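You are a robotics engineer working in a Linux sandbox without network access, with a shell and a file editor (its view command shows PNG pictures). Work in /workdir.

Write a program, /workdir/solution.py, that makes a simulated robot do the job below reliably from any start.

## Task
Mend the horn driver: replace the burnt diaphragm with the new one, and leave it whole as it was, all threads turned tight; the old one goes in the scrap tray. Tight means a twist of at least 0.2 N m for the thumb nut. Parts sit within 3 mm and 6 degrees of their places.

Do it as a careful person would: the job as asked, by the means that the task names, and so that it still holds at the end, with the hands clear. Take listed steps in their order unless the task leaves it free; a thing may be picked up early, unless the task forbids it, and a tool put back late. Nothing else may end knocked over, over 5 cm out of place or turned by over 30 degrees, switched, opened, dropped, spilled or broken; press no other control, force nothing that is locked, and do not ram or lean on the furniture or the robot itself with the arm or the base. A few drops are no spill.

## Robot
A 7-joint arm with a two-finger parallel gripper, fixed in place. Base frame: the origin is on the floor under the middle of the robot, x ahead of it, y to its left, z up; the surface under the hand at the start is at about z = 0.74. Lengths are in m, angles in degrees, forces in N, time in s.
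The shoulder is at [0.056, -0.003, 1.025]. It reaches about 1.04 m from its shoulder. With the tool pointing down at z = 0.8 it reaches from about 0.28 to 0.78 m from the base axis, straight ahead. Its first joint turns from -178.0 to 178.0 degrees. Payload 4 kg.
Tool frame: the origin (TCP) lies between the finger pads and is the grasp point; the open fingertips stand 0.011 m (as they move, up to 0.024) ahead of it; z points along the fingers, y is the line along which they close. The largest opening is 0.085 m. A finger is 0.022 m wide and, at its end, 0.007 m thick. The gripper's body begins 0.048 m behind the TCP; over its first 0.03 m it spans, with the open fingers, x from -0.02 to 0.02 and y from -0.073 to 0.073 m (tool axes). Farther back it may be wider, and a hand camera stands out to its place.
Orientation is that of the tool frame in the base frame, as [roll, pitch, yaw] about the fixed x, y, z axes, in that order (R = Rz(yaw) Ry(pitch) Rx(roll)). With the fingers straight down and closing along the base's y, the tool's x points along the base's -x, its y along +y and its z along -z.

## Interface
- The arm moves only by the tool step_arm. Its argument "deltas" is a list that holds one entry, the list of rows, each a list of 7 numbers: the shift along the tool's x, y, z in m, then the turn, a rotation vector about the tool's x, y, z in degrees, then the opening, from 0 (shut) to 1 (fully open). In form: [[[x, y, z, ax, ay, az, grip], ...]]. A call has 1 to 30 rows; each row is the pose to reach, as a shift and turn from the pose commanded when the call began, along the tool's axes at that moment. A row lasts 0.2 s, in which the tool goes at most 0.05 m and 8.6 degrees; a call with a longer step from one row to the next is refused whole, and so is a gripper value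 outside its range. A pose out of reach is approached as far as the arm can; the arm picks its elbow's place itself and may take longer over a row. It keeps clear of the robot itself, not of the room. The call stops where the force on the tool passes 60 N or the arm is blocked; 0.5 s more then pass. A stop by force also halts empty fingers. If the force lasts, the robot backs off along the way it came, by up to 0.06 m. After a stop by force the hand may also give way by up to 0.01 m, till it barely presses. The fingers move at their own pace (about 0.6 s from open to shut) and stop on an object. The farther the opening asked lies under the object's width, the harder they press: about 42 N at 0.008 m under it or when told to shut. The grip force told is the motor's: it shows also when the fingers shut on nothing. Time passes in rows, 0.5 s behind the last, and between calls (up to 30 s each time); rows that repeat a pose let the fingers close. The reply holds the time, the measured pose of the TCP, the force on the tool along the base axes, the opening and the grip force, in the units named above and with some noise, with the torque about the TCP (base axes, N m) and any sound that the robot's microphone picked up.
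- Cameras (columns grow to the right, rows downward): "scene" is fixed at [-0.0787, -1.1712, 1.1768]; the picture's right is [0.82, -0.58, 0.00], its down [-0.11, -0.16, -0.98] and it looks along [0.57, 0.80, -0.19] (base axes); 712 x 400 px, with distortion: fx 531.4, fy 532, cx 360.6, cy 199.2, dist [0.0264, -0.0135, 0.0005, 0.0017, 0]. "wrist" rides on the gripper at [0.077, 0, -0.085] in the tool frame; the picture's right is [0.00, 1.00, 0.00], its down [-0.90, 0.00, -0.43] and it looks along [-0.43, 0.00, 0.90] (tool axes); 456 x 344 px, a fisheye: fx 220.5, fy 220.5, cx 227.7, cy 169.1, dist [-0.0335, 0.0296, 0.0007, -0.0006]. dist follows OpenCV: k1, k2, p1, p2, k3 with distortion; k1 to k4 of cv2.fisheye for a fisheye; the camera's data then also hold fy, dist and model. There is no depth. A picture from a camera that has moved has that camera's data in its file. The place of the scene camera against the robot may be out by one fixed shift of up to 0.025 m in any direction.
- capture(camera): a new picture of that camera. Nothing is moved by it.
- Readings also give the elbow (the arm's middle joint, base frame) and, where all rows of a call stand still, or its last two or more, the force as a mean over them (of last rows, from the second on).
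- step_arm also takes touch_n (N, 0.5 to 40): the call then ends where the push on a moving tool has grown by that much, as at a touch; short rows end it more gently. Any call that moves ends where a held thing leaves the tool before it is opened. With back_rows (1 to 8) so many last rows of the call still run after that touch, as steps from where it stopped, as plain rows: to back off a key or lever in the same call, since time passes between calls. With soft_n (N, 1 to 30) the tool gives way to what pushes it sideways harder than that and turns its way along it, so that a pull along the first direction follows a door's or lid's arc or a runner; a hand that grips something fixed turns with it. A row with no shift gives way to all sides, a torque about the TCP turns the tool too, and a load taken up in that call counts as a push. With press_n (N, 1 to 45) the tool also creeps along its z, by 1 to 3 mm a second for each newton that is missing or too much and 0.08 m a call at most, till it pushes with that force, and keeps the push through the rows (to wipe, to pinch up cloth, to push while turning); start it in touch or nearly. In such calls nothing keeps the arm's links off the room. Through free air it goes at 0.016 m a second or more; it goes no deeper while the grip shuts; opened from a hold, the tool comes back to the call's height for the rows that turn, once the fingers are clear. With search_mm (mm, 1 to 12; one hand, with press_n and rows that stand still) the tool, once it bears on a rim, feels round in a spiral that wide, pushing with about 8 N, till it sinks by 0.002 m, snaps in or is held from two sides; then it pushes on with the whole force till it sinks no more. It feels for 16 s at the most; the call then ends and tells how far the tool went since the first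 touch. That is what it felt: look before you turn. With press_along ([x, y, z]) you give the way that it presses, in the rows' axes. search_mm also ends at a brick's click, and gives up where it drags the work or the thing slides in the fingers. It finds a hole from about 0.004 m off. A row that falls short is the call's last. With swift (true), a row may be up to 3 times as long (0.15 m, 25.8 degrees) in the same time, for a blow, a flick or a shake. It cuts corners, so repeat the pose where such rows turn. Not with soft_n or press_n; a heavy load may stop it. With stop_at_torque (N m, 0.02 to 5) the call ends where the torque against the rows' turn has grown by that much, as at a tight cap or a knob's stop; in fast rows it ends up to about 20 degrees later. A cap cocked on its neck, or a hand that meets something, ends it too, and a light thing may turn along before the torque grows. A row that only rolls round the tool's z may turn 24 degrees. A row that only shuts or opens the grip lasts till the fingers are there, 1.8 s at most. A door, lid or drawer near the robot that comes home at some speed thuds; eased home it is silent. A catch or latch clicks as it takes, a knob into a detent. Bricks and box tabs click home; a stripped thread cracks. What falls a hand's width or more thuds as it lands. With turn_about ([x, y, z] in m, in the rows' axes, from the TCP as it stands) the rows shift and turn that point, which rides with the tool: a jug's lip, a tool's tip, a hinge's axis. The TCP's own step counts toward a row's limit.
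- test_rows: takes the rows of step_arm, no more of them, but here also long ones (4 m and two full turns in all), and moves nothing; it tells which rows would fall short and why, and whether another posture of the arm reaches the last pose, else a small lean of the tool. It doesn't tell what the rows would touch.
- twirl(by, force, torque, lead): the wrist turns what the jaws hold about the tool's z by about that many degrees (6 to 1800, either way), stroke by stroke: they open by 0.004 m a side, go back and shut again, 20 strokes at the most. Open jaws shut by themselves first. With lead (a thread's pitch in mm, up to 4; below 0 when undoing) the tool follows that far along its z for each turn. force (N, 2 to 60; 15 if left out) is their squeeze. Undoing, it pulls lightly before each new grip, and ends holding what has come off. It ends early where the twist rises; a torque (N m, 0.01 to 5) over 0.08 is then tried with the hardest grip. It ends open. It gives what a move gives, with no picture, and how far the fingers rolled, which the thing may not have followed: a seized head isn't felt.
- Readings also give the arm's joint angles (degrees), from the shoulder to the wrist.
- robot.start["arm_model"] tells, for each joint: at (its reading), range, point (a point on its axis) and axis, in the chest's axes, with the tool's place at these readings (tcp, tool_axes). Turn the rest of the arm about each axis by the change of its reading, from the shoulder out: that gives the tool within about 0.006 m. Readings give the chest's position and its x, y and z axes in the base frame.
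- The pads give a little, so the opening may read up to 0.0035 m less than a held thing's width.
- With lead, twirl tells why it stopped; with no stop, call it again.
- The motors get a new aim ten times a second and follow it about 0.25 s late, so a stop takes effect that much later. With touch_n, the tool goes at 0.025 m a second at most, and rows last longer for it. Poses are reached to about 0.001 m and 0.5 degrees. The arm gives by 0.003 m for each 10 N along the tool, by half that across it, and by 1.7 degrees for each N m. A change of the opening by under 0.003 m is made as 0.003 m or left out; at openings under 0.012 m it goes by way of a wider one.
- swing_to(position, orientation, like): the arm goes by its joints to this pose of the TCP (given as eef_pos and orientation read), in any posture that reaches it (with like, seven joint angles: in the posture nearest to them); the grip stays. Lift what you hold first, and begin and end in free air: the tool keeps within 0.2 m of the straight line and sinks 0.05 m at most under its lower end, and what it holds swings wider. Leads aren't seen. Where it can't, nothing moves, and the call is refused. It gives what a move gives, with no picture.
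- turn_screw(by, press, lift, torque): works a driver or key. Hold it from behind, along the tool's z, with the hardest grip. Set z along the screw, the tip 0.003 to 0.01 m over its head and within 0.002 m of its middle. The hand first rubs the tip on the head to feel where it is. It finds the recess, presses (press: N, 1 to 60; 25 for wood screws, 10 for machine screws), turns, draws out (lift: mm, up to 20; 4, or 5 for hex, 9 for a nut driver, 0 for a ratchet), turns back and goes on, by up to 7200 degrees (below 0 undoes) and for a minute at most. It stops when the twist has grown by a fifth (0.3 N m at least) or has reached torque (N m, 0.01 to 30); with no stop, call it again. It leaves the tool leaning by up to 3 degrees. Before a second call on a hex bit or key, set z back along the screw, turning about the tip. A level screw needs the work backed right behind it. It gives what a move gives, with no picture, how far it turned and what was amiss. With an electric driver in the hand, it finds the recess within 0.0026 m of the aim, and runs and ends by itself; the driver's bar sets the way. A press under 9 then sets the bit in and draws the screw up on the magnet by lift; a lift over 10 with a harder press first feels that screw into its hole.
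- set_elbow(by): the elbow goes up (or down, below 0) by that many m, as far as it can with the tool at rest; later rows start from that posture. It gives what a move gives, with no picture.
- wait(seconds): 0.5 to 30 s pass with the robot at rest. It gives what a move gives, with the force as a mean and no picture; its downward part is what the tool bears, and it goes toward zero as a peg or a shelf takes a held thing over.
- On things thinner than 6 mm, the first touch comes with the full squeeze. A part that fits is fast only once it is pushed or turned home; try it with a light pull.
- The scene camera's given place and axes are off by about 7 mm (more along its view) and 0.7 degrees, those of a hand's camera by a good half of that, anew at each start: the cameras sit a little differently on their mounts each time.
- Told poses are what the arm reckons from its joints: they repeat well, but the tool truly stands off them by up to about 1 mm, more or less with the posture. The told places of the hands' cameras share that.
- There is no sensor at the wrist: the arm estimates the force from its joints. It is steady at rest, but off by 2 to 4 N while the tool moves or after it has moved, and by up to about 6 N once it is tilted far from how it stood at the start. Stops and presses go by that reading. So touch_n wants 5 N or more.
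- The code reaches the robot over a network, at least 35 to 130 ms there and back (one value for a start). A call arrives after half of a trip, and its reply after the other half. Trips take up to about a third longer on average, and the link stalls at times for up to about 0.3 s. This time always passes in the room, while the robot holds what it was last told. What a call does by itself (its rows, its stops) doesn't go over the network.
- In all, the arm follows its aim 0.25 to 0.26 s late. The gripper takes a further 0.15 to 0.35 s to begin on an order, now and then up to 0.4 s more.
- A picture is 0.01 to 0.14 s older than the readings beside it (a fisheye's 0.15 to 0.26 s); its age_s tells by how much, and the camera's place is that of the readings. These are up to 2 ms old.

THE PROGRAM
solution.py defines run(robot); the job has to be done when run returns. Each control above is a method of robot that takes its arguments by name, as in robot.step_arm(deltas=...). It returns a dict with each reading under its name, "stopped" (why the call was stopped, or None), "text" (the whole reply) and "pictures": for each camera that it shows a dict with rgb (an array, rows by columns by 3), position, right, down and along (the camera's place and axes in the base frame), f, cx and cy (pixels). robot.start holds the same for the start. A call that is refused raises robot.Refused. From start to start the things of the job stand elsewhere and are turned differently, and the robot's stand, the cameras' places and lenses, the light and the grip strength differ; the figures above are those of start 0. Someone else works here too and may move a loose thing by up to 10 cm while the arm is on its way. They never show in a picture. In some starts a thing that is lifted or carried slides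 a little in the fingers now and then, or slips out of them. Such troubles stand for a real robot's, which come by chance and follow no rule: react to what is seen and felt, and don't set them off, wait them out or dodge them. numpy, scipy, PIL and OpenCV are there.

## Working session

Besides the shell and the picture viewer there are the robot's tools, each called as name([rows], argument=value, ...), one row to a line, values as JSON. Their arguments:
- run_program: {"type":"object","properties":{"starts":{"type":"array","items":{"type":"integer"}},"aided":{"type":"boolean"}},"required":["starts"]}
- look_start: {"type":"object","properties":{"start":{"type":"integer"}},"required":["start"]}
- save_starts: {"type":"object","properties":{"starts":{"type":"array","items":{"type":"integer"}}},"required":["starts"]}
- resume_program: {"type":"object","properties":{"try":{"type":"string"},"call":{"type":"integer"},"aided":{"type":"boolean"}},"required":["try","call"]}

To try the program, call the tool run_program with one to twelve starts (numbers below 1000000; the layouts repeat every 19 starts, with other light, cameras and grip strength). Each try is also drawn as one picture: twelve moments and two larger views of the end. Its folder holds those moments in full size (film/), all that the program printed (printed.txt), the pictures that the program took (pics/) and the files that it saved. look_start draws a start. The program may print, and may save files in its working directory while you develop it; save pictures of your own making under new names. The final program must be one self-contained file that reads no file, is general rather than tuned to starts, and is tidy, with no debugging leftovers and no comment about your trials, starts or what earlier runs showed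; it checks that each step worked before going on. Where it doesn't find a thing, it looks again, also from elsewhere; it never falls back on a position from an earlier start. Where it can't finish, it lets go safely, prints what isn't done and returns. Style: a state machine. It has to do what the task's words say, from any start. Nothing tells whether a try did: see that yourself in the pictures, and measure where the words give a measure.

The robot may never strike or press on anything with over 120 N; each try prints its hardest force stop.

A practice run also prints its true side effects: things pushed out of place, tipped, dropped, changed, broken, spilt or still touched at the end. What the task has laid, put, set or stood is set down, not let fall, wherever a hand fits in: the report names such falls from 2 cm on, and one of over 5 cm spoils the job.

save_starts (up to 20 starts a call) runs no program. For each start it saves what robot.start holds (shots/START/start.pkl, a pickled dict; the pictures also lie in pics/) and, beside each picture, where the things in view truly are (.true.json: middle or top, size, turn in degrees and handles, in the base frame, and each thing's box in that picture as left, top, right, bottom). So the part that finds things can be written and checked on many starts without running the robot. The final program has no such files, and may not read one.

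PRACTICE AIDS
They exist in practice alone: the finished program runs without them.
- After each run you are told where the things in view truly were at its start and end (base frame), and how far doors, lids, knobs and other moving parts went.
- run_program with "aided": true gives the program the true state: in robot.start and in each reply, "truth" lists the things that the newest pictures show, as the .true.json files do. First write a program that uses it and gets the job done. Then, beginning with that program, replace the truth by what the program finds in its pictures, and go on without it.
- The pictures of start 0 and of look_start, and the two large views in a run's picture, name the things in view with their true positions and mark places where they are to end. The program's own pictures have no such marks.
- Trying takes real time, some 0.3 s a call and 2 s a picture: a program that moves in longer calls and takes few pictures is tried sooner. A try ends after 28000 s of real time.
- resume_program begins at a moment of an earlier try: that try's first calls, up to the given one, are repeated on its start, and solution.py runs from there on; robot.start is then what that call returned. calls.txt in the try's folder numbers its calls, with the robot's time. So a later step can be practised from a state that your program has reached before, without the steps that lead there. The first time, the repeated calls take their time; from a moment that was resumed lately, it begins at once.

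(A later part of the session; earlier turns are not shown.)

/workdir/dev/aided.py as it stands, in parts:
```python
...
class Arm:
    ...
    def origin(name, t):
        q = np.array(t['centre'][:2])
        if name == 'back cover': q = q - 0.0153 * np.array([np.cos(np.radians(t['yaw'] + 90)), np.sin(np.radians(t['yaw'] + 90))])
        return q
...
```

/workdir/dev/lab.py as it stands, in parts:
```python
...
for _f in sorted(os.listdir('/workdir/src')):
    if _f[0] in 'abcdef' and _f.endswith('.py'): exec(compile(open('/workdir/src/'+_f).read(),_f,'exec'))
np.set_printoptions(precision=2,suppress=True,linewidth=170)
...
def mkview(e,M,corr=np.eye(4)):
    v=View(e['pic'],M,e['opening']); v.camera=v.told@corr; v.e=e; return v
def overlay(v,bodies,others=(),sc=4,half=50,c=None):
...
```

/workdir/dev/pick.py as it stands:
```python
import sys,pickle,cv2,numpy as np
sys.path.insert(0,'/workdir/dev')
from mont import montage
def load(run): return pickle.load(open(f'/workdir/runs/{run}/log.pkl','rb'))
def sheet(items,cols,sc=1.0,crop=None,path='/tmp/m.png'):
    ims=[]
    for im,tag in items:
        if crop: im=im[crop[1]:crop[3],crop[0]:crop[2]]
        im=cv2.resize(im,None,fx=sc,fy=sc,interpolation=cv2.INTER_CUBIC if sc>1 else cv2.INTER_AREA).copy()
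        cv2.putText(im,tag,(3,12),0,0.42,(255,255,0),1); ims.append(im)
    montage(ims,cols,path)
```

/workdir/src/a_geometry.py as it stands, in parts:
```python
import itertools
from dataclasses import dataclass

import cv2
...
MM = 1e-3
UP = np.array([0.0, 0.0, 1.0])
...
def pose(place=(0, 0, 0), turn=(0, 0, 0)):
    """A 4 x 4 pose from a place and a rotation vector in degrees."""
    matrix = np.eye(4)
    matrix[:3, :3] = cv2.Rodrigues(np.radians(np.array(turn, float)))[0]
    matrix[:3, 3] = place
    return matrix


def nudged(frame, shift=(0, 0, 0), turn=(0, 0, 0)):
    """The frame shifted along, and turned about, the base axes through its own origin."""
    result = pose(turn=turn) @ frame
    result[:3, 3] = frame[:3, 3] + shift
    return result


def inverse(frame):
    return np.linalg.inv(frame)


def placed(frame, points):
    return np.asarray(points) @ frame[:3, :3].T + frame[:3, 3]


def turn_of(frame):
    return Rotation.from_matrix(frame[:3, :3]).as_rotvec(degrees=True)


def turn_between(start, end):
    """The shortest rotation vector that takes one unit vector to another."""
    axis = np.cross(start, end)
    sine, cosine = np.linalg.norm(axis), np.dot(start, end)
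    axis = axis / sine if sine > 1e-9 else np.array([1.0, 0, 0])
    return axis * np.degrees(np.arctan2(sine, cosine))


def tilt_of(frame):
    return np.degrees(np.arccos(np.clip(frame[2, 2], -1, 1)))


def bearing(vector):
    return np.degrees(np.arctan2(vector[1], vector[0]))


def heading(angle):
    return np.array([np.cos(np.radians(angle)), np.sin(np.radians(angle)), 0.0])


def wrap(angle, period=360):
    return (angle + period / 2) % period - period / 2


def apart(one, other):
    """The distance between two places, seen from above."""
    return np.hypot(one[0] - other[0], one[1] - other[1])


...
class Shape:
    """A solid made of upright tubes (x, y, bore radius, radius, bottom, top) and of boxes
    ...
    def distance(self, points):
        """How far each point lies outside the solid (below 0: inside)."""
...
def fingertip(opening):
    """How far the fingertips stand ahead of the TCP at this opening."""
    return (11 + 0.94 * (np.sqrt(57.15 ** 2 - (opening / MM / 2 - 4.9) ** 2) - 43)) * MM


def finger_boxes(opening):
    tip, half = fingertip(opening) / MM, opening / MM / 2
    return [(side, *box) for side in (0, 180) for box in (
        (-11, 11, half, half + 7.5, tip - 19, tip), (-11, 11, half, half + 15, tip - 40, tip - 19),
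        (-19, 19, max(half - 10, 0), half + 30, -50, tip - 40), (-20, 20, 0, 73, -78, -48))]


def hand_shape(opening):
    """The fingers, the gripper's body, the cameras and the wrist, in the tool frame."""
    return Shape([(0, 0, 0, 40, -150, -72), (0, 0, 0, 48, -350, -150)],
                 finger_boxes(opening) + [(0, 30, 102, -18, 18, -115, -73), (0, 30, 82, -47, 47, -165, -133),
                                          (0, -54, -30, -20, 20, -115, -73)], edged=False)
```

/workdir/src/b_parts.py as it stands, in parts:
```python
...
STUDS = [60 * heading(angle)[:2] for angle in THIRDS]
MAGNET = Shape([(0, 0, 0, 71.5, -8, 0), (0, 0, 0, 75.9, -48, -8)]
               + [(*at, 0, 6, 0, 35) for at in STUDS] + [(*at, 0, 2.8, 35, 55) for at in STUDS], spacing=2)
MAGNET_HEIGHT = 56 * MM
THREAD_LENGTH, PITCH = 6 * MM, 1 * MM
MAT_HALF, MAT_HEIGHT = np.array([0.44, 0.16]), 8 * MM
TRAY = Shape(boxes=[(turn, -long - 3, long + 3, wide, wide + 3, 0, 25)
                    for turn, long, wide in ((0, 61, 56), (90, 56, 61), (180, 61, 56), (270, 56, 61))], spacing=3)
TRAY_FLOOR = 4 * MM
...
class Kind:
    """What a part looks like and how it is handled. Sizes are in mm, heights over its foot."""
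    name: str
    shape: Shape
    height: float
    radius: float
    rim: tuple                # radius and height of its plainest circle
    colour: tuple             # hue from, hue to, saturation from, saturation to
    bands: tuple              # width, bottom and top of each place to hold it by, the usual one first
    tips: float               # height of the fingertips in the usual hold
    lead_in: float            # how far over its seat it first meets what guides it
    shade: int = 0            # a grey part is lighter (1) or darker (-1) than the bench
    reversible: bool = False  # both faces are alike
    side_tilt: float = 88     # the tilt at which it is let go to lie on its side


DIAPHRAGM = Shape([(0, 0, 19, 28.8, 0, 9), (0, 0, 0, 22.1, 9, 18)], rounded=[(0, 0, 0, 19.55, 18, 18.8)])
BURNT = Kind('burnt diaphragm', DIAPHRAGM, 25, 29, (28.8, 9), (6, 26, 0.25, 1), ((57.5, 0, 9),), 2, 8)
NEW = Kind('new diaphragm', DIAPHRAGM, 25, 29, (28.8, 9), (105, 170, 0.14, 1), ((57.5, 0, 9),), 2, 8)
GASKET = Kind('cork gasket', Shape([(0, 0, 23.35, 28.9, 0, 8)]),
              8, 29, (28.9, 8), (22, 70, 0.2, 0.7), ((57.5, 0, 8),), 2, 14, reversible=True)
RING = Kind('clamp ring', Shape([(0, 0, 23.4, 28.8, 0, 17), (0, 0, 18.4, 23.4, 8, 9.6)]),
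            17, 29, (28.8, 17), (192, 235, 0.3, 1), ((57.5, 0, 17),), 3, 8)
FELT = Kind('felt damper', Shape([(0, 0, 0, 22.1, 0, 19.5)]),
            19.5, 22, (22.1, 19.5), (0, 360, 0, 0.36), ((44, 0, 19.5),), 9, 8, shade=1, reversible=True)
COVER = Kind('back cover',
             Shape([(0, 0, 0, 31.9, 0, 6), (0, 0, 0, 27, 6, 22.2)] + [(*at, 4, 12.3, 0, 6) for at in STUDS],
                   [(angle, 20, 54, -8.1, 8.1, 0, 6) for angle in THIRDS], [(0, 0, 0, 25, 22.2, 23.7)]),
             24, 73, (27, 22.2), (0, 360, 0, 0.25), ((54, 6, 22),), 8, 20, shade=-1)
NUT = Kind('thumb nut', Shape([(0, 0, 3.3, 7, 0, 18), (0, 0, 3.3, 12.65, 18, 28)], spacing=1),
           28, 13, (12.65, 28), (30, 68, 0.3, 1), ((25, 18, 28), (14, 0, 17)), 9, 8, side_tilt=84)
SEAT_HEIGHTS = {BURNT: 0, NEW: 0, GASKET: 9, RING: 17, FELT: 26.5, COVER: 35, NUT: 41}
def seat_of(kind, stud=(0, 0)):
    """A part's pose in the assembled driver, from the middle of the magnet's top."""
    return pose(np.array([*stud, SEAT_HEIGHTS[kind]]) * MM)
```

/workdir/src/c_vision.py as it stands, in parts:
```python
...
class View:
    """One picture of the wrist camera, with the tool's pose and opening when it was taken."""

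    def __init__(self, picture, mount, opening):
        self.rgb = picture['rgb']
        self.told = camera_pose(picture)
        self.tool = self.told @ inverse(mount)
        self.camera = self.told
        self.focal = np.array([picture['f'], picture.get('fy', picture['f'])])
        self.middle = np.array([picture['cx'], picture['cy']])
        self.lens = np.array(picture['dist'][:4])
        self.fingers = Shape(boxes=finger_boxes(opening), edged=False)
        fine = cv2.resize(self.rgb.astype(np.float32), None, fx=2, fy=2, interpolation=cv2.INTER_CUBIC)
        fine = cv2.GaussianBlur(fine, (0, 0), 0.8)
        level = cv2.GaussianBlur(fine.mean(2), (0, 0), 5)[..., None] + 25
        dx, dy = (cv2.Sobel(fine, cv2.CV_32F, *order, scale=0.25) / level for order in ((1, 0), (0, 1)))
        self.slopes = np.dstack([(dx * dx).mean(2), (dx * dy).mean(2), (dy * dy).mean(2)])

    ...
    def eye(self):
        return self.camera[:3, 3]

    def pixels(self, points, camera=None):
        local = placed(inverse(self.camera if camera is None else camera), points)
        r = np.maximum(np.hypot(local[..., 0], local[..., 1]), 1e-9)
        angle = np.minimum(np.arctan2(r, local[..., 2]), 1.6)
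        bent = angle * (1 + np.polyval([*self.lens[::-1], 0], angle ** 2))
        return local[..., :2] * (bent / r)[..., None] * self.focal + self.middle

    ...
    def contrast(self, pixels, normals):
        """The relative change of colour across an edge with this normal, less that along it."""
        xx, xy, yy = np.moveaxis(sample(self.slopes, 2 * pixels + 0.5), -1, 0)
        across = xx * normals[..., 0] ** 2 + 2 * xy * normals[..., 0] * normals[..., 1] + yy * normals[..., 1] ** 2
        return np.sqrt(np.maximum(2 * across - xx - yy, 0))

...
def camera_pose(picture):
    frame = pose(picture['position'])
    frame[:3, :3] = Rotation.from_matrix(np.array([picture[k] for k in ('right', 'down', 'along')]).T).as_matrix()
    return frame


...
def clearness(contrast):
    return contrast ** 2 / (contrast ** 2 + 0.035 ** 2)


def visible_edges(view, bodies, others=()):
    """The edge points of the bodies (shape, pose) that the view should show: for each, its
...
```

View /tmp/m.png

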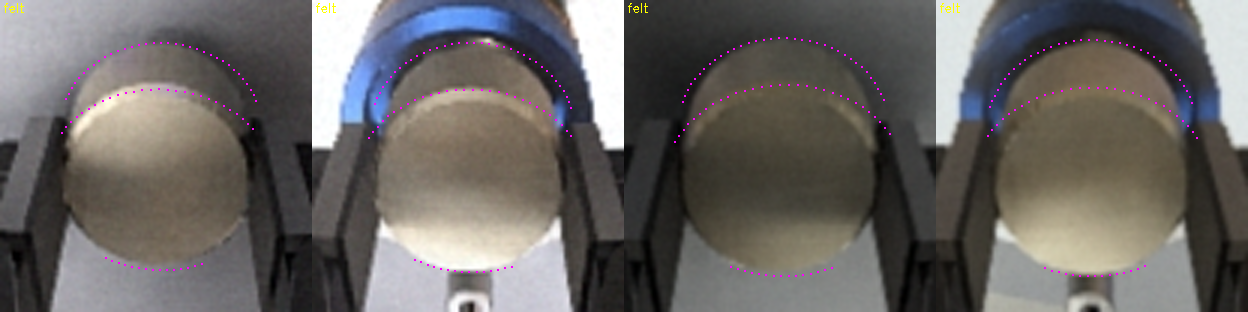

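```bash
cd /workdir && python3 - <<'E'
s=open('src/a_geometry.py').read()
s=s.replace('''import itertools
from dataclasses import dataclass
''','''"""Mends the horn driver: takes it apart, scraps the burnt diaphragm, and rebuilds it round the new one.

The wrist camera finds every part by fitting a model's edges to its pictures, before each grasp,
in the hand and after each release. Parts are set down and seated by touch. A part that has been
moved or has slipped out is searched for, turned upright if need be, and the job goes on.
"""
import itertools
from dataclasses import dataclass
from enum import Enum, auto
from functools import lru_cache
''')
s=s.replace('''def hand_shape(opening):
    """The fingers, the gripper's body, the cameras and the wrist, in the tool frame."""
    return Shape([(0, 0, 0, 40, -150, -72), (0, 0, 0, 48, -350, -150)],
                 finger_boxes(opening) + [(0, 30, 102, -18, 18, -115, -73), (0, 30, 82, -47, 47, -165, -133),
                                          (0, -54, -30, -20, 20, -115, -73)], edged=False)
''','''@lru_cache(None)
def hand_skin(*openings):
    """Points on the fingers at these openings and on all behind them, in the tool frame, with
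    the room that each is to keep."""
    behind = Shape([(0, 0, 0, 40, -150, -78), (0, 0, 0, 48, -350, -150)],
                   [(0, 30, 102, -18, 18, -115, -73), (0, 30, 82, -47, 47, -165, -133), (0, -54, -30, -20, 20, -115, -73)],
                   edged=False)
    points = np.vstack([behind.skin(14 * MM)] + [Shape(boxes=finger_boxes(opening), edged=False).skin(7 * MM)
                                                  for opening in openings])
    return points, np.clip(MM + 0.1 * (fingertip(max(openings)) - points[:, 2]), MM, 10 * MM)
''')
open('src/a_geometry.py','w').write(s)
s=open('src/b_parts.py').read()
s=s.replace("from dataclasses","").replace('''    side_tilt: float = 88     # the tilt at which it is let go to lie on its side
''','''    soft: bool = False        # it squashes in the grip

    @property
    def middle(self):
        return UP * self.height / 2 * MM

    @cached_property
    def skin(self):
        return self.shape.skin(3 * MM)
''').replace("shade=1, reversible=True)","shade=1, reversible=True, soft=True)").replace(", 9, 8, side_tilt=84)",", 9, 8)")
s=s.replace("DIAPHRAGM = Shape([(0, 0, 19, 28.8, 0, 9), (0, 0, 0, 22.1, 9, 18)], rounded=[(0, 0, 0, 19.55, 18, 18.8)])","DIAPHRAGM = Shape([(0, 0, 19, 29, 0, 9), (0, 0, 0, 22.25, 9, 18.3)], rounded=[(0, 0, 0, 19.7, 18.3, 19)])")
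s=s.replace("25, 29, (28.8, 9)","25, 29, (29, 9)")
s=s.replace("MAT_HALF, MAT_HEIGHT = np.array([0.44, 0.16]), 8 * MM\n","MAT_HALF, MAT_HEIGHT = np.array([0.44, 0.16]), 8 * MM\nMAT = Shape(boxes=[(0, -440, 440, -160, 160, -8, 0)], edged=False)\n")
open('src/b_parts.py','w').write(s)
s=open('src/a_geometry.py').read().replace("from functools import lru_cache","from functools import cached_property, lru_cache"); open('src/a_geometry.py','w').write(s)
s=open('src/c_vision.py').read()
s=s.replace("def __init__(self, picture, mount, opening):","def __init__(self, picture, mount, correction, opening):").replace("        self.camera = self.told\n","        self.camera = self.told @ correction\n")
s+='''

def best_shift(views, bodies, span, others=()):
    """The level shift, of up to span, that lays the bodies' edges best on those of the views."""
    steps = np.arange(-span, span + 1e-6, 0.8 * MM)
    shifts = np.array(list(itertools.product(steps, steps, [0])))
    merits = -0.01 * np.linalg.norm(shifts, axis=1)
    for view in views:
        owners, points, _, normals = visible_edges(view, bodies, others)
        some = slice(None, None, 1 + len(points) // 300)
        world = np.array([placed(bodies[owner][1], point) for owner, point in zip(owners[some], points[some])])
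        if len(world):
            merits = merits + clearness(view.contrast(view.pixels(world + shifts[:, None]), normals[some]) / 2).sum(1)
    return shifts[merits.argmax()]
'''
open('src/c_vision.py','w').write(s)
s=open('dev/lab.py').read()
s=s.replace("v=View(e['pic'],M,e['opening']); v.camera=v.told@corr; v.e=e","v=View(e['pic'],M,corr,e['opening']); v.e=e").replace("'abcdef'","'abcdefgh'")
open('dev/lab.py','w').write(s)
E
cat > src/e_arm.py <<'E'


# ---------------------------------------------------------------- the arm

FULL_OPENING = 85 * MM
YAW_RANGE = 160
FLIP = pose(turn=(180, 0, 0))


class Setback(Exception):
    """A step did not go as planned."""


def tool_pose(place, yaw, lean=(0, 0)):
    """The tool pointing down, its camera toward the yaw, and then leant about the base's x and y."""
    return pose(place, (*lean, 0)) @ pose(turn=UP * yaw) @ FLIP


def backed(tool, distance):
    return tool @ pose(-UP * distance)


class Arm:
    def __init__(self, robot):
        self.robot = robot
        model = robot.start['arm_model']
        base, shoulder, _, elbow, _, wrist, _ = np.array(model['point'])
        self.shoulder = np.array(robot.start['chest position']) + (*base[:2], shoulder[2])
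        self.hand_length = np.linalg.norm(wrist - model['tcp'])
        self.span = np.linalg.norm(elbow - shoulder) + np.linalg.norm(wrist - elbow) - 4 * MM
        self.grip = FULL_OPENING
        self.read(robot.start)
        self.mount = inverse(self.tool) @ camera_pose(robot.start['pictures']['wrist'])
        self.correction = np.eye(4)

    def read(self, reply, aim=None, trust=0.5):
        """Takes in a reply, and draws the commanded pose toward the measured one by the trust."""
        self.tool = pose(reply['eef_pos'], Rotation.from_euler('xyz', reply['orientation'], degrees=True)
                         .as_rotvec(degrees=True))
        self.opening, self.force = reply['opening'], np.array(reply['wrist_force'])
        self.stopped = reply.get('stopped') or ''
        miss = np.eye(4) if aim is None else inverse(aim) @ self.tool
        if aim is None or self.stopped or (trust and np.linalg.norm(miss[:3, 3]) > 2.5 * MM):
            self.aim = self.tool
        else:
            self.aim = aim @ pose(trust * miss[:3, 3], trust * turn_of(miss))

    def azimuth(self, place):
        return bearing(place - self.shoulder)

    def values(self, tool):
        """A tool pose as place, yaw and lean, with the yaw as the wrist has to turn to it."""
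        lean = turn_between(UP, -tool[:3, 2])
        azimuth = self.azimuth(tool[:3, 3])
        yaw = bearing(pose(turn=-lean)[:3, :3] @ tool[:3, 0])
        return np.array([*tool[:3, 3], azimuth + wrap(yaw - azimuth), *lean[:2]])

    @property
    def yaw(self):
        return self.values(self.aim)[3]

    def stretch(self, tool):
        return np.linalg.norm(tool[:3, 3] - self.hand_length * tool[:3, 2] - self.shoulder)

    def reaches(self, tool):
        return (0.34 < self.stretch(tool) < self.span
                and abs(self.values(tool)[3] - self.azimuth(tool[:3, 3])) <= YAW_RANGE)

    def within_reach(self, tool):
        """The pose leant outward by as little as it takes to reach it."""
        axis = heading(self.azimuth(tool[:3, 3]) - 90)
        for angle in np.arange(0, 45, 0.5):
            leant = nudged(tool, turn=axis * angle)
            if self.stretch(leant) < self.span:
                break
        return leant

    def is_at(self, tool, slack=2.5 * MM):
        miss = inverse(tool) @ self.tool
        return np.linalg.norm(miss[:3, 3]) < slack and np.linalg.norm(turn_of(miss)) < 2.5

    def send(self, rows, trust=0.5, **options):
        rows = [[*map(float, row), float(self.grip / FULL_OPENING)] for row in rows]
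        aim = self.aim @ pose(rows[-1][:3], rows[-1][3:6])
        self.read(self.robot.step_arm(deltas=[rows], **options), aim, trust)

    def between(self, start, end, step):
        """The poses after the start and up to the end, in rows of at most this step."""
        first, last = self.values(start), self.values(end)
        turn = abs(last[3] - first[3]) + np.linalg.norm(last[4:] - first[4:])
        count = int(np.ceil(max(np.linalg.norm(last[:3] - first[:3]) / step, turn / 8.2, 1)))
        return [tool_pose(way[:3], way[3], way[4:]) for way in np.linspace(first, last, count + 1)[1:]]

    def move(self, *ways, step=0.03, **options):
        """Moves through the poses. Returns why it stopped early, or ''."""
        poses = [row for pair in zip((self.aim, *ways), ways) for row in self.between(*pair, step)]
        for first in range(0, len(poses), 20):
            steps = [inverse(self.aim) @ row for row in poses[first:first + 20]]
            self.send([[*row[:3, 3], *turn_of(row)] for row in steps], **options)
            if self.stopped:
                break
        return self.stopped

    def feel(self, goal, step=1.5 * MM, force=5):
        """Moves gently toward the goal, and tells whether it met something."""
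        return 'force' in self.move(goal, step=step, touch_n=force, trust=0)

    def set_grip(self, opening):
        self.grip = min(opening, FULL_OPENING)
        self.send([[0] * 6], trust=0)

    def stroke(self, opening, angle, advance=0.0):
        """Sets the grip, then rolls about the tool's axis while moving along it."""
        self.grip = opening
        self.send([[0, 0, advance * share, 0, 0, angle * share]
                   for share in np.linspace(0, 1, int(np.ceil(abs(angle) / 23)) + 1)], trust=0)

    def swing(self, tool):
        self.read(self.robot.swing_to(
            position=tool[:3, 3].tolist(), like=[0, 0, 0, 95, 0, 60, 0],
            orientation=Rotation.from_matrix(tool[:3, :3]).as_euler('xyz', degrees=True).tolist()))

    def look(self):
        return View(self.robot.capture(camera='wrist')['pictures']['wrist'], self.mount, self.correction, self.opening)
E
cat > src/f_bench.py <<'E'


# ---------------------------------------------------------------- what stands where

class Place(Enum):
    SEAT = 'in its seat'
    BENCH = 'on the bench'
    TRAY = 'in the scrap tray'
    HAND = 'in the hand'
    ASTRAY = 'lying astray'
    LOST = 'not found'


@dataclass(eq=False)
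class Part:
    kind: Kind
    seat: np.ndarray
    place: Place
    pose: np.ndarray

    @property
    def middle(self):
        return placed(self.pose, self.kind.middle)


class Bench:
    """All that is known of the bench and the things on it."""

    def __init__(self, driver, grey):
        self.driver, self.grey = driver, grey
        self.mat = self.tray = self.room = None
        self.nuts = [Part(NUT, seat_of(NUT, stud), Place.SEAT, driver @ seat_of(NUT, stud)) for stud in STUDS]
        self.stack = {kind: Part(kind, seat_of(kind), Place.SEAT, driver @ seat_of(kind))
                      for kind in (COVER, FELT, RING, GASKET, BURNT, NEW)}
        self.stack[NEW].place = Place.LOST
        self.parts = [*self.nuts, *self.stack.values()]

    @property
    def level(self):
        """The height of the mat's top."""
        return self.driver[2, 3] - MAGNET_HEIGHT

    def move_driver(self, driver):
        for part in self.parts:
            if part.place is Place.SEAT:
                part.pose = driver @ inverse(self.driver) @ part.pose
        self.driver = driver

    def driver_bodies(self, driver, without=None):
        """The magnet and the parts in their seats, were the driver at this pose."""
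        return [(MAGNET, driver)] + [(part.kind.shape, driver @ part.seat) for part in self.parts
                                     if part.place is Place.SEAT and part is not without]

    def lying(self, without=None):
        return [part for part in self.parts if part is not without and part.place not in (Place.HAND, Place.LOST)]

    def bodies(self, without=None, near=None):
        """Everything that stands on the bench, or as much of it as is near a place."""
        bodies = [(MAGNET, self.driver)] + [(part.kind.shape, part.pose) for part in self.lying(without)]
        bodies += [] if self.tray is None else [(TRAY, self.tray)]
        return [body for body in bodies if near is None or apart(body[1][:3, 3], near) < 0.2]

    def columns(self, without=None):
        """Upright cylinders (middle, radius, top) that enclose everything."""
        columns = [(self.driver[:3, 3], 0.076, self.driver[2, 3] + 0.055)]
        columns += [] if self.tray is None else [(self.tray[:3, 3], 0.088, self.level + 0.025)]
        for part in self.lying(without):
            skin = placed(part.pose, part.kind.skin)
            columns.append((part.middle, np.hypot(*(skin - part.middle)[:, :2].T).max(), skin[:, 2].max()))
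        return columns

    def beyond_mat(self, places):
        """How far each place lies outside the mat (below 0: on it)."""
        return (np.abs(placed(inverse(self.mat), places)[..., :2]) - MAT_HALF).max(-1)

    def floor(self, place):
        return self.level - MAT_HEIGHT * (self.beyond_mat(place) > 0)

    def in_tray(self, place):
        return (np.abs(placed(inverse(self.tray), place)) < (0.055, 0.05, 0.04)).all()

    def clearance(self, points, margins=0.0, without=None):
        """The least room that the points have beyond their margins."""
        low = points[:, 2] < self.level + 0.16
        points, margins = points[low], np.broadcast_to(margins, low.shape)[low]
        gaps = points[:, 2] - self.level + MAT_HEIGHT
        for shape, frame in [(MAT, self.mat), *self.bodies(without)]:
            near = (np.hypot(*(points - frame[:3, 3])[:, :2].T) < 0.11) | (shape is MAT)
            if near.any():
                gaps[near] = np.minimum(gaps[near], shape.distance(placed(inverse(frame), points[near])))
        return (gaps - margins).min(initial=0.1)

    def hand_clearance(self, tool, openings, without=None):
        points, margins = hand_skin(*openings)
        return self.clearance(placed(tool, points), margins, without)

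    def overhang(self, tool):
        """How far the hand sticks out behind or beside the mat, where other things stand."""
        points = placed(tool, hand_skin(FULL_OPENING)[0][::5])
        along, back = placed(inverse(self.mat), points)[:, :2].T
        back = back * np.sign(self.mat[0, 1]) - 0.5 * (points[:, 2] - self.level)
        return max((back - MAT_HALF[1]).max(), (np.abs(along) - MAT_HALF[0] - 0.08).max(), 0)

    def place_of(self, part):
        """What a part's pose makes of it."""
        miss = inverse(self.driver @ part.seat) @ part.pose
        if (part.kind is not NUT and np.linalg.norm(miss[:3, 3]) < 2.6 * MM and tilt_of(miss) < 5
                and (part.kind is not COVER or abs(wrap(bearing(miss[:, 0]), 120)) < 4)):
            return Place.SEAT
        if tilt_of(part.pose) < 4 and abs(part.pose[2, 3] - self.floor(part.middle)) < 3 * MM:
            skin = placed(part.pose, part.kind.skin)
            if min(shape.distance(placed(inverse(frame), skin)).min() for shape, frame in self.bodies(part)) > 5 * MM:
                return Place.ASTRAY if self.in_tray(part.middle) else Place.BENCH
        return Place.ASTRAY

    def spots(self, part, start):
        """Free, flat places for a part, each with a cost, those nearest to the start first."""
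        radius = part.kind.radius * MM
        places = CHART[::6, ::6].reshape(-1, 3)
        beyond = self.beyond_mat(places)
        free = (self.room[::6, ::6].ravel() > radius + 0.015) & (np.abs(beyond) > radius + 0.018)
        free &= (beyond < 0) | (places[:, 0] < self.mat[0, 3])
        way = (places - start)[:, :2]
        costs = np.linalg.norm(way, axis=1) + 0.04 * (beyond > 0)
        for middle, size, top in self.columns(part):
            tall = top > self.level + 0.05
            free &= np.hypot(*(places - middle)[:, :2].T) > size + radius + (0.045 if tall else 0.03)
            if apart(middle, start) > size + 0.03:
                along = np.clip(way @ (middle - start)[:2] / ((way ** 2).sum(1) + 1e-9), 0, 1)
                costs += 0.08 * (np.linalg.norm(along[:, None] * way - (middle - start)[:2], axis=1) < size + radius)
        return [(costs[index], places[index] + UP * self.floor(places[index]))
                for index in np.argsort(costs) if free[index]]


# ---------------------------------------------------------------- choosing holds

SQUEEZE, SPARE = 9 * MM, 14 * MM
MOST_LEAN = 62
SIDE_TILT = 85


@dataclass(eq=False)
class Grasp:
    """A way to hold a part: its pose in the tool frame, its width there, the opening from which
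    the fingers shut, and the tilt at which it can be set down (0 is upright)."""
    hold: np.ndarray
    width: float
    opening: float
    rest: float
    cost: float

    @property
    def openings(self):
        return self.opening, self.width

    @property
    def straight(self):
        return tilt_of(self.hold) > 172 and self.hold[2, 3] > fingertip(self.width)


def pitch_of(hold):
    """The angle about the fingers' closing line from the tool's back to the part's axis."""
    return np.degrees(np.arctan2(hold[0, 2], -hold[2, 2]))


def resting(kind, hold, rest):
    """The tool's pose when the held part rests at this tilt on a floor, over the origin."""
    tool = FLIP @ pose(turn=(0, pitch_of(hold) - rest, 0))
    if rest == 0:
        tool = pose(turn=turn_between((tool @ hold)[:3, 2], UP)) @ tool
    middle = placed(tool @ hold, kind.middle)
    return nudged(tool, (-middle[0], -middle[1], -placed(tool @ hold, kind.skin)[:, 2].min()))


def can_rest(kind, hold, rest, openings):
    tool = resting(kind, hold, rest)
    points, margins = hand_skin(*openings)
    return 180 - tilt_of(tool) <= MOST_LEAN and (placed(tool, points)[:, 2] > margins).all()


def usual_grasp(kind):
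    width = kind.bands[0][0] * MM
    return Grasp(inverse(pose(UP * (kind.tips * MM + fingertip(width))) @ FLIP), width, width + SPARE, 0, 0)


@lru_cache(None)
def other_grasps(kind):
    """Holds from all round the closing line, for a part that lies on its side, head or askew."""
    grasps = []
    for (size, bottom, top), pitch, depth, offset, spare in itertools.product(
            kind.bands, range(-180, 180, 6), (12, 7, 4, 1, -2), (0, -5, 5), (SPARE, SPARE / 2)):
        width = size * MM
        hold = inverse(pose(UP * (bottom + top) / 2 * MM, (0, pitch, 0)) @ FLIP
                       @ pose((offset * MM, 0, depth * MM - fingertip(width))))
        line = placed(hold, np.outer(np.arange(bottom + 0.25, top, 0.5) * MM, UP))
        touch = 0.5 * ((np.abs(line[:, 0]) < 10 * MM) & (line[:, 2] < fingertip(width) - MM)).sum()
        fingers = hand_skin(width + 4 * MM)[0]
        if touch < 4 or kind.shape.distance(placed(inverse(hold), fingers[fingers[:, 2] > -0.05])).min() < MM:
            continue
        rest = next((rest for rest in (0, SIDE_TILT, -SIDE_TILT) if can_rest(kind, hold, rest, (width + spare, width))), None)
        cost = 40 + 3 * (10 - min(touch, 10)) + 25 * (spare < SPARE) + abs(offset) + max(4 - depth, 0)
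        if rest is not None:
            cost += (180 - tilt_of(resting(kind, hold, rest))) ** 2 / 80
        grasps.append(Grasp(hold, width, width + spare, rest, cost))
    return grasps


def pose_cost(arm, bench, tool):
    """How awkward a pose is to get to, about in degrees of turning."""
    stretch = arm.stretch(tool)
    return (0.1 * abs(arm.values(tool)[3] - arm.yaw) + 1500 * bench.overhang(tool)
            + 1000 * max(stretch - arm.span + 0.012, 0) + 400 * max(0.46 - stretch, 0))


def plan_grasp(arm, bench, part, plain, suits=lambda grasp: True):
    """The best clear grasp of a part and the tool's pose for it, or None. With plain, only the
    usual hold is thought of."""
    kind, tilt = part.kind, tilt_of(part.pose)
    first = bearing(part.pose[2, :2]) if tilt > 5 else bearing(inverse(part.pose)[:3, :3] @ heading(arm.yaw))
    options = []
    for spin in first + np.arange(0, 360, 10 if plain else 15):
        frame = part.pose @ pose(turn=UP * spin)
        slope = np.degrees(np.arcsin(abs(frame[2, 1])))
        for grasp in [usual_grasp(kind)] if plain else other_grasps(kind):
            lean = np.degrees(np.arccos(np.clip(-frame[2, :3] @ grasp.hold[2, :3], -1, 1)))
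            if lean <= MOST_LEAN and slope < 45:
                gain = 0 if grasp.rest == 0 else 200 if grasp.rest is not None and tilt > 120 else 400
                options.append((grasp.cost + gain + lean ** 2 / 80 + slope, spin, grasp))
    best = np.inf, None
    for cost, spin, grasp in sorted(options, key=lambda option: option[0]):
        if cost >= best[0]:
            break
        tool = part.pose @ pose(turn=UP * spin) @ inverse(grasp.hold)
        if not (arm.reaches(tool) and arm.reaches(backed(tool, 0.02))):
            continue
        if any(bench.hand_clearance(backed(tool, back), grasp.openings[:1 if back else 2], part) < 0
               for back in (0, 0.015, 0.035)):
            continue
        rest = grasp.rest
        if rest is None:
            rest = wrap(pitch_of(grasp.hold) - pitch_of(FLIP @ pose(turn=turn_between(inverse(tool)[:3, 2], -UP))
                                                        @ FLIP @ FLIP))
        found = Grasp(inverse(tool) @ part.pose, grasp.width, grasp.opening, rest, cost)
        room = bench.hand_clearance(nudged(tool, UP * 0.008), grasp.openings[:1], part)
        cost += pose_cost(arm, bench, tool) + 3000 * max(0.007 - room, 0) + 100 * (not suits(found))
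        if cost < best[0]:
            best = cost, (found, tool)
    return best[1]


def plan_set_down(arm, bench, part, grasp):
    """Where on the bench, and at what yaw, to set the held part down: a frame for resting()."""
    rest = resting(part.kind, grasp.hold, grasp.rest)
    best = np.inf, None
    for cost, spot in bench.spots(part, arm.aim[:3, 3])[:500]:
        if 1000 * cost >= best[0]:
            break
        for yaw in arm.yaw + np.arange(0, 360, 20):
            frame = pose(spot, UP * yaw)
            tool = frame @ rest
            if arm.reaches(tool) and arm.stretch(nudged(tool, UP * 0.07)) < arm.span:
                radial = abs(np.cos(np.radians(yaw - arm.azimuth(spot))))
                total = 1000 * cost + 3 * pose_cost(arm, bench, tool) + 150 * radial * (grasp.rest != 0)
                if total < best[0] and bench.hand_clearance(nudged(tool, UP * 0.012), grasp.openings[:1], part) > 0.008:
                    best = total, frame
    if best[1] is None:
        raise Setback(f'there is no free place for the {part.kind.name}')
    return best[1]


def plan_scrap(arm, bench, grasp):
    """Where in the tray to lay the held diaphragm: a frame for resting(), leant if reach needs it."""
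    rest = resting(BURNT, grasp.hold, grasp.rest)
    best = np.inf, None
    for x, y, yaw in itertools.product(range(-24, 25, 6), range(-18, 19, 6), range(0, 360, 30)):
        spot = placed(bench.tray, (x * MM, y * MM, TRAY_FLOOR))
        frame = pose(spot, UP * (bearing(bench.tray[:, 0]) + yaw))
        tool = frame @ rest
        raised = nudged(tool, UP * 0.025)
        lean = turn_of(arm.within_reach(raised) @ inverse(raised))
        frame = nudged(frame, UP * BURNT.radius * MM * np.sin(np.radians(np.linalg.norm(lean))), lean)
        tool = frame @ rest
        cost = np.hypot(x, y) + 4 * np.linalg.norm(lean) + 0.1 * abs(arm.values(tool)[3] - arm.yaw)
        if cost < best[0] and arm.reaches(tool):
            cost += 1500 * bench.overhang(tool)
            points, margins = hand_skin(grasp.opening)
            if cost < best[0] and (TRAY.distance(placed(inverse(bench.tray) @ tool, points)) > margins + 3 * MM).all():
                best = cost, frame
    return best[1]


def route(arm, bench, goal, load):
    """Poses that take the hand and its load (points in the tool frame) over all that is in the way."""
    points = np.vstack([hand_skin(round(arm.grip, 3))[0][::2], load])
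    ways = [arm.aim, *arm.between(arm.aim, goal, 0.025)]
    columns = bench.columns() + [(bench.driver[:3, 3], np.inf, bench.level + 0.008)]
    heights = []
    for way in ways:
        world = placed(way, points)
        heights.append(way[2, 3] + max(0, *((top + 0.011 - world[np.hypot(*(world - middle)[:, :2].T) < size + 0.012, 2])
                                            .max(initial=0) for middle, size, top in columns)))
    heights = np.minimum(np.maximum.accumulate(heights), np.maximum.accumulate(heights[::-1])[::-1])
    heights = np.max([heights, [*heights[1:], 0], [0, *heights[:-1]]], 0)
    return [arm.within_reach(nudged(way, UP * (height - way[2, 3]))) for way, height in zip(ways, heights)] + [goal]
E
```

```text
(no output)
```

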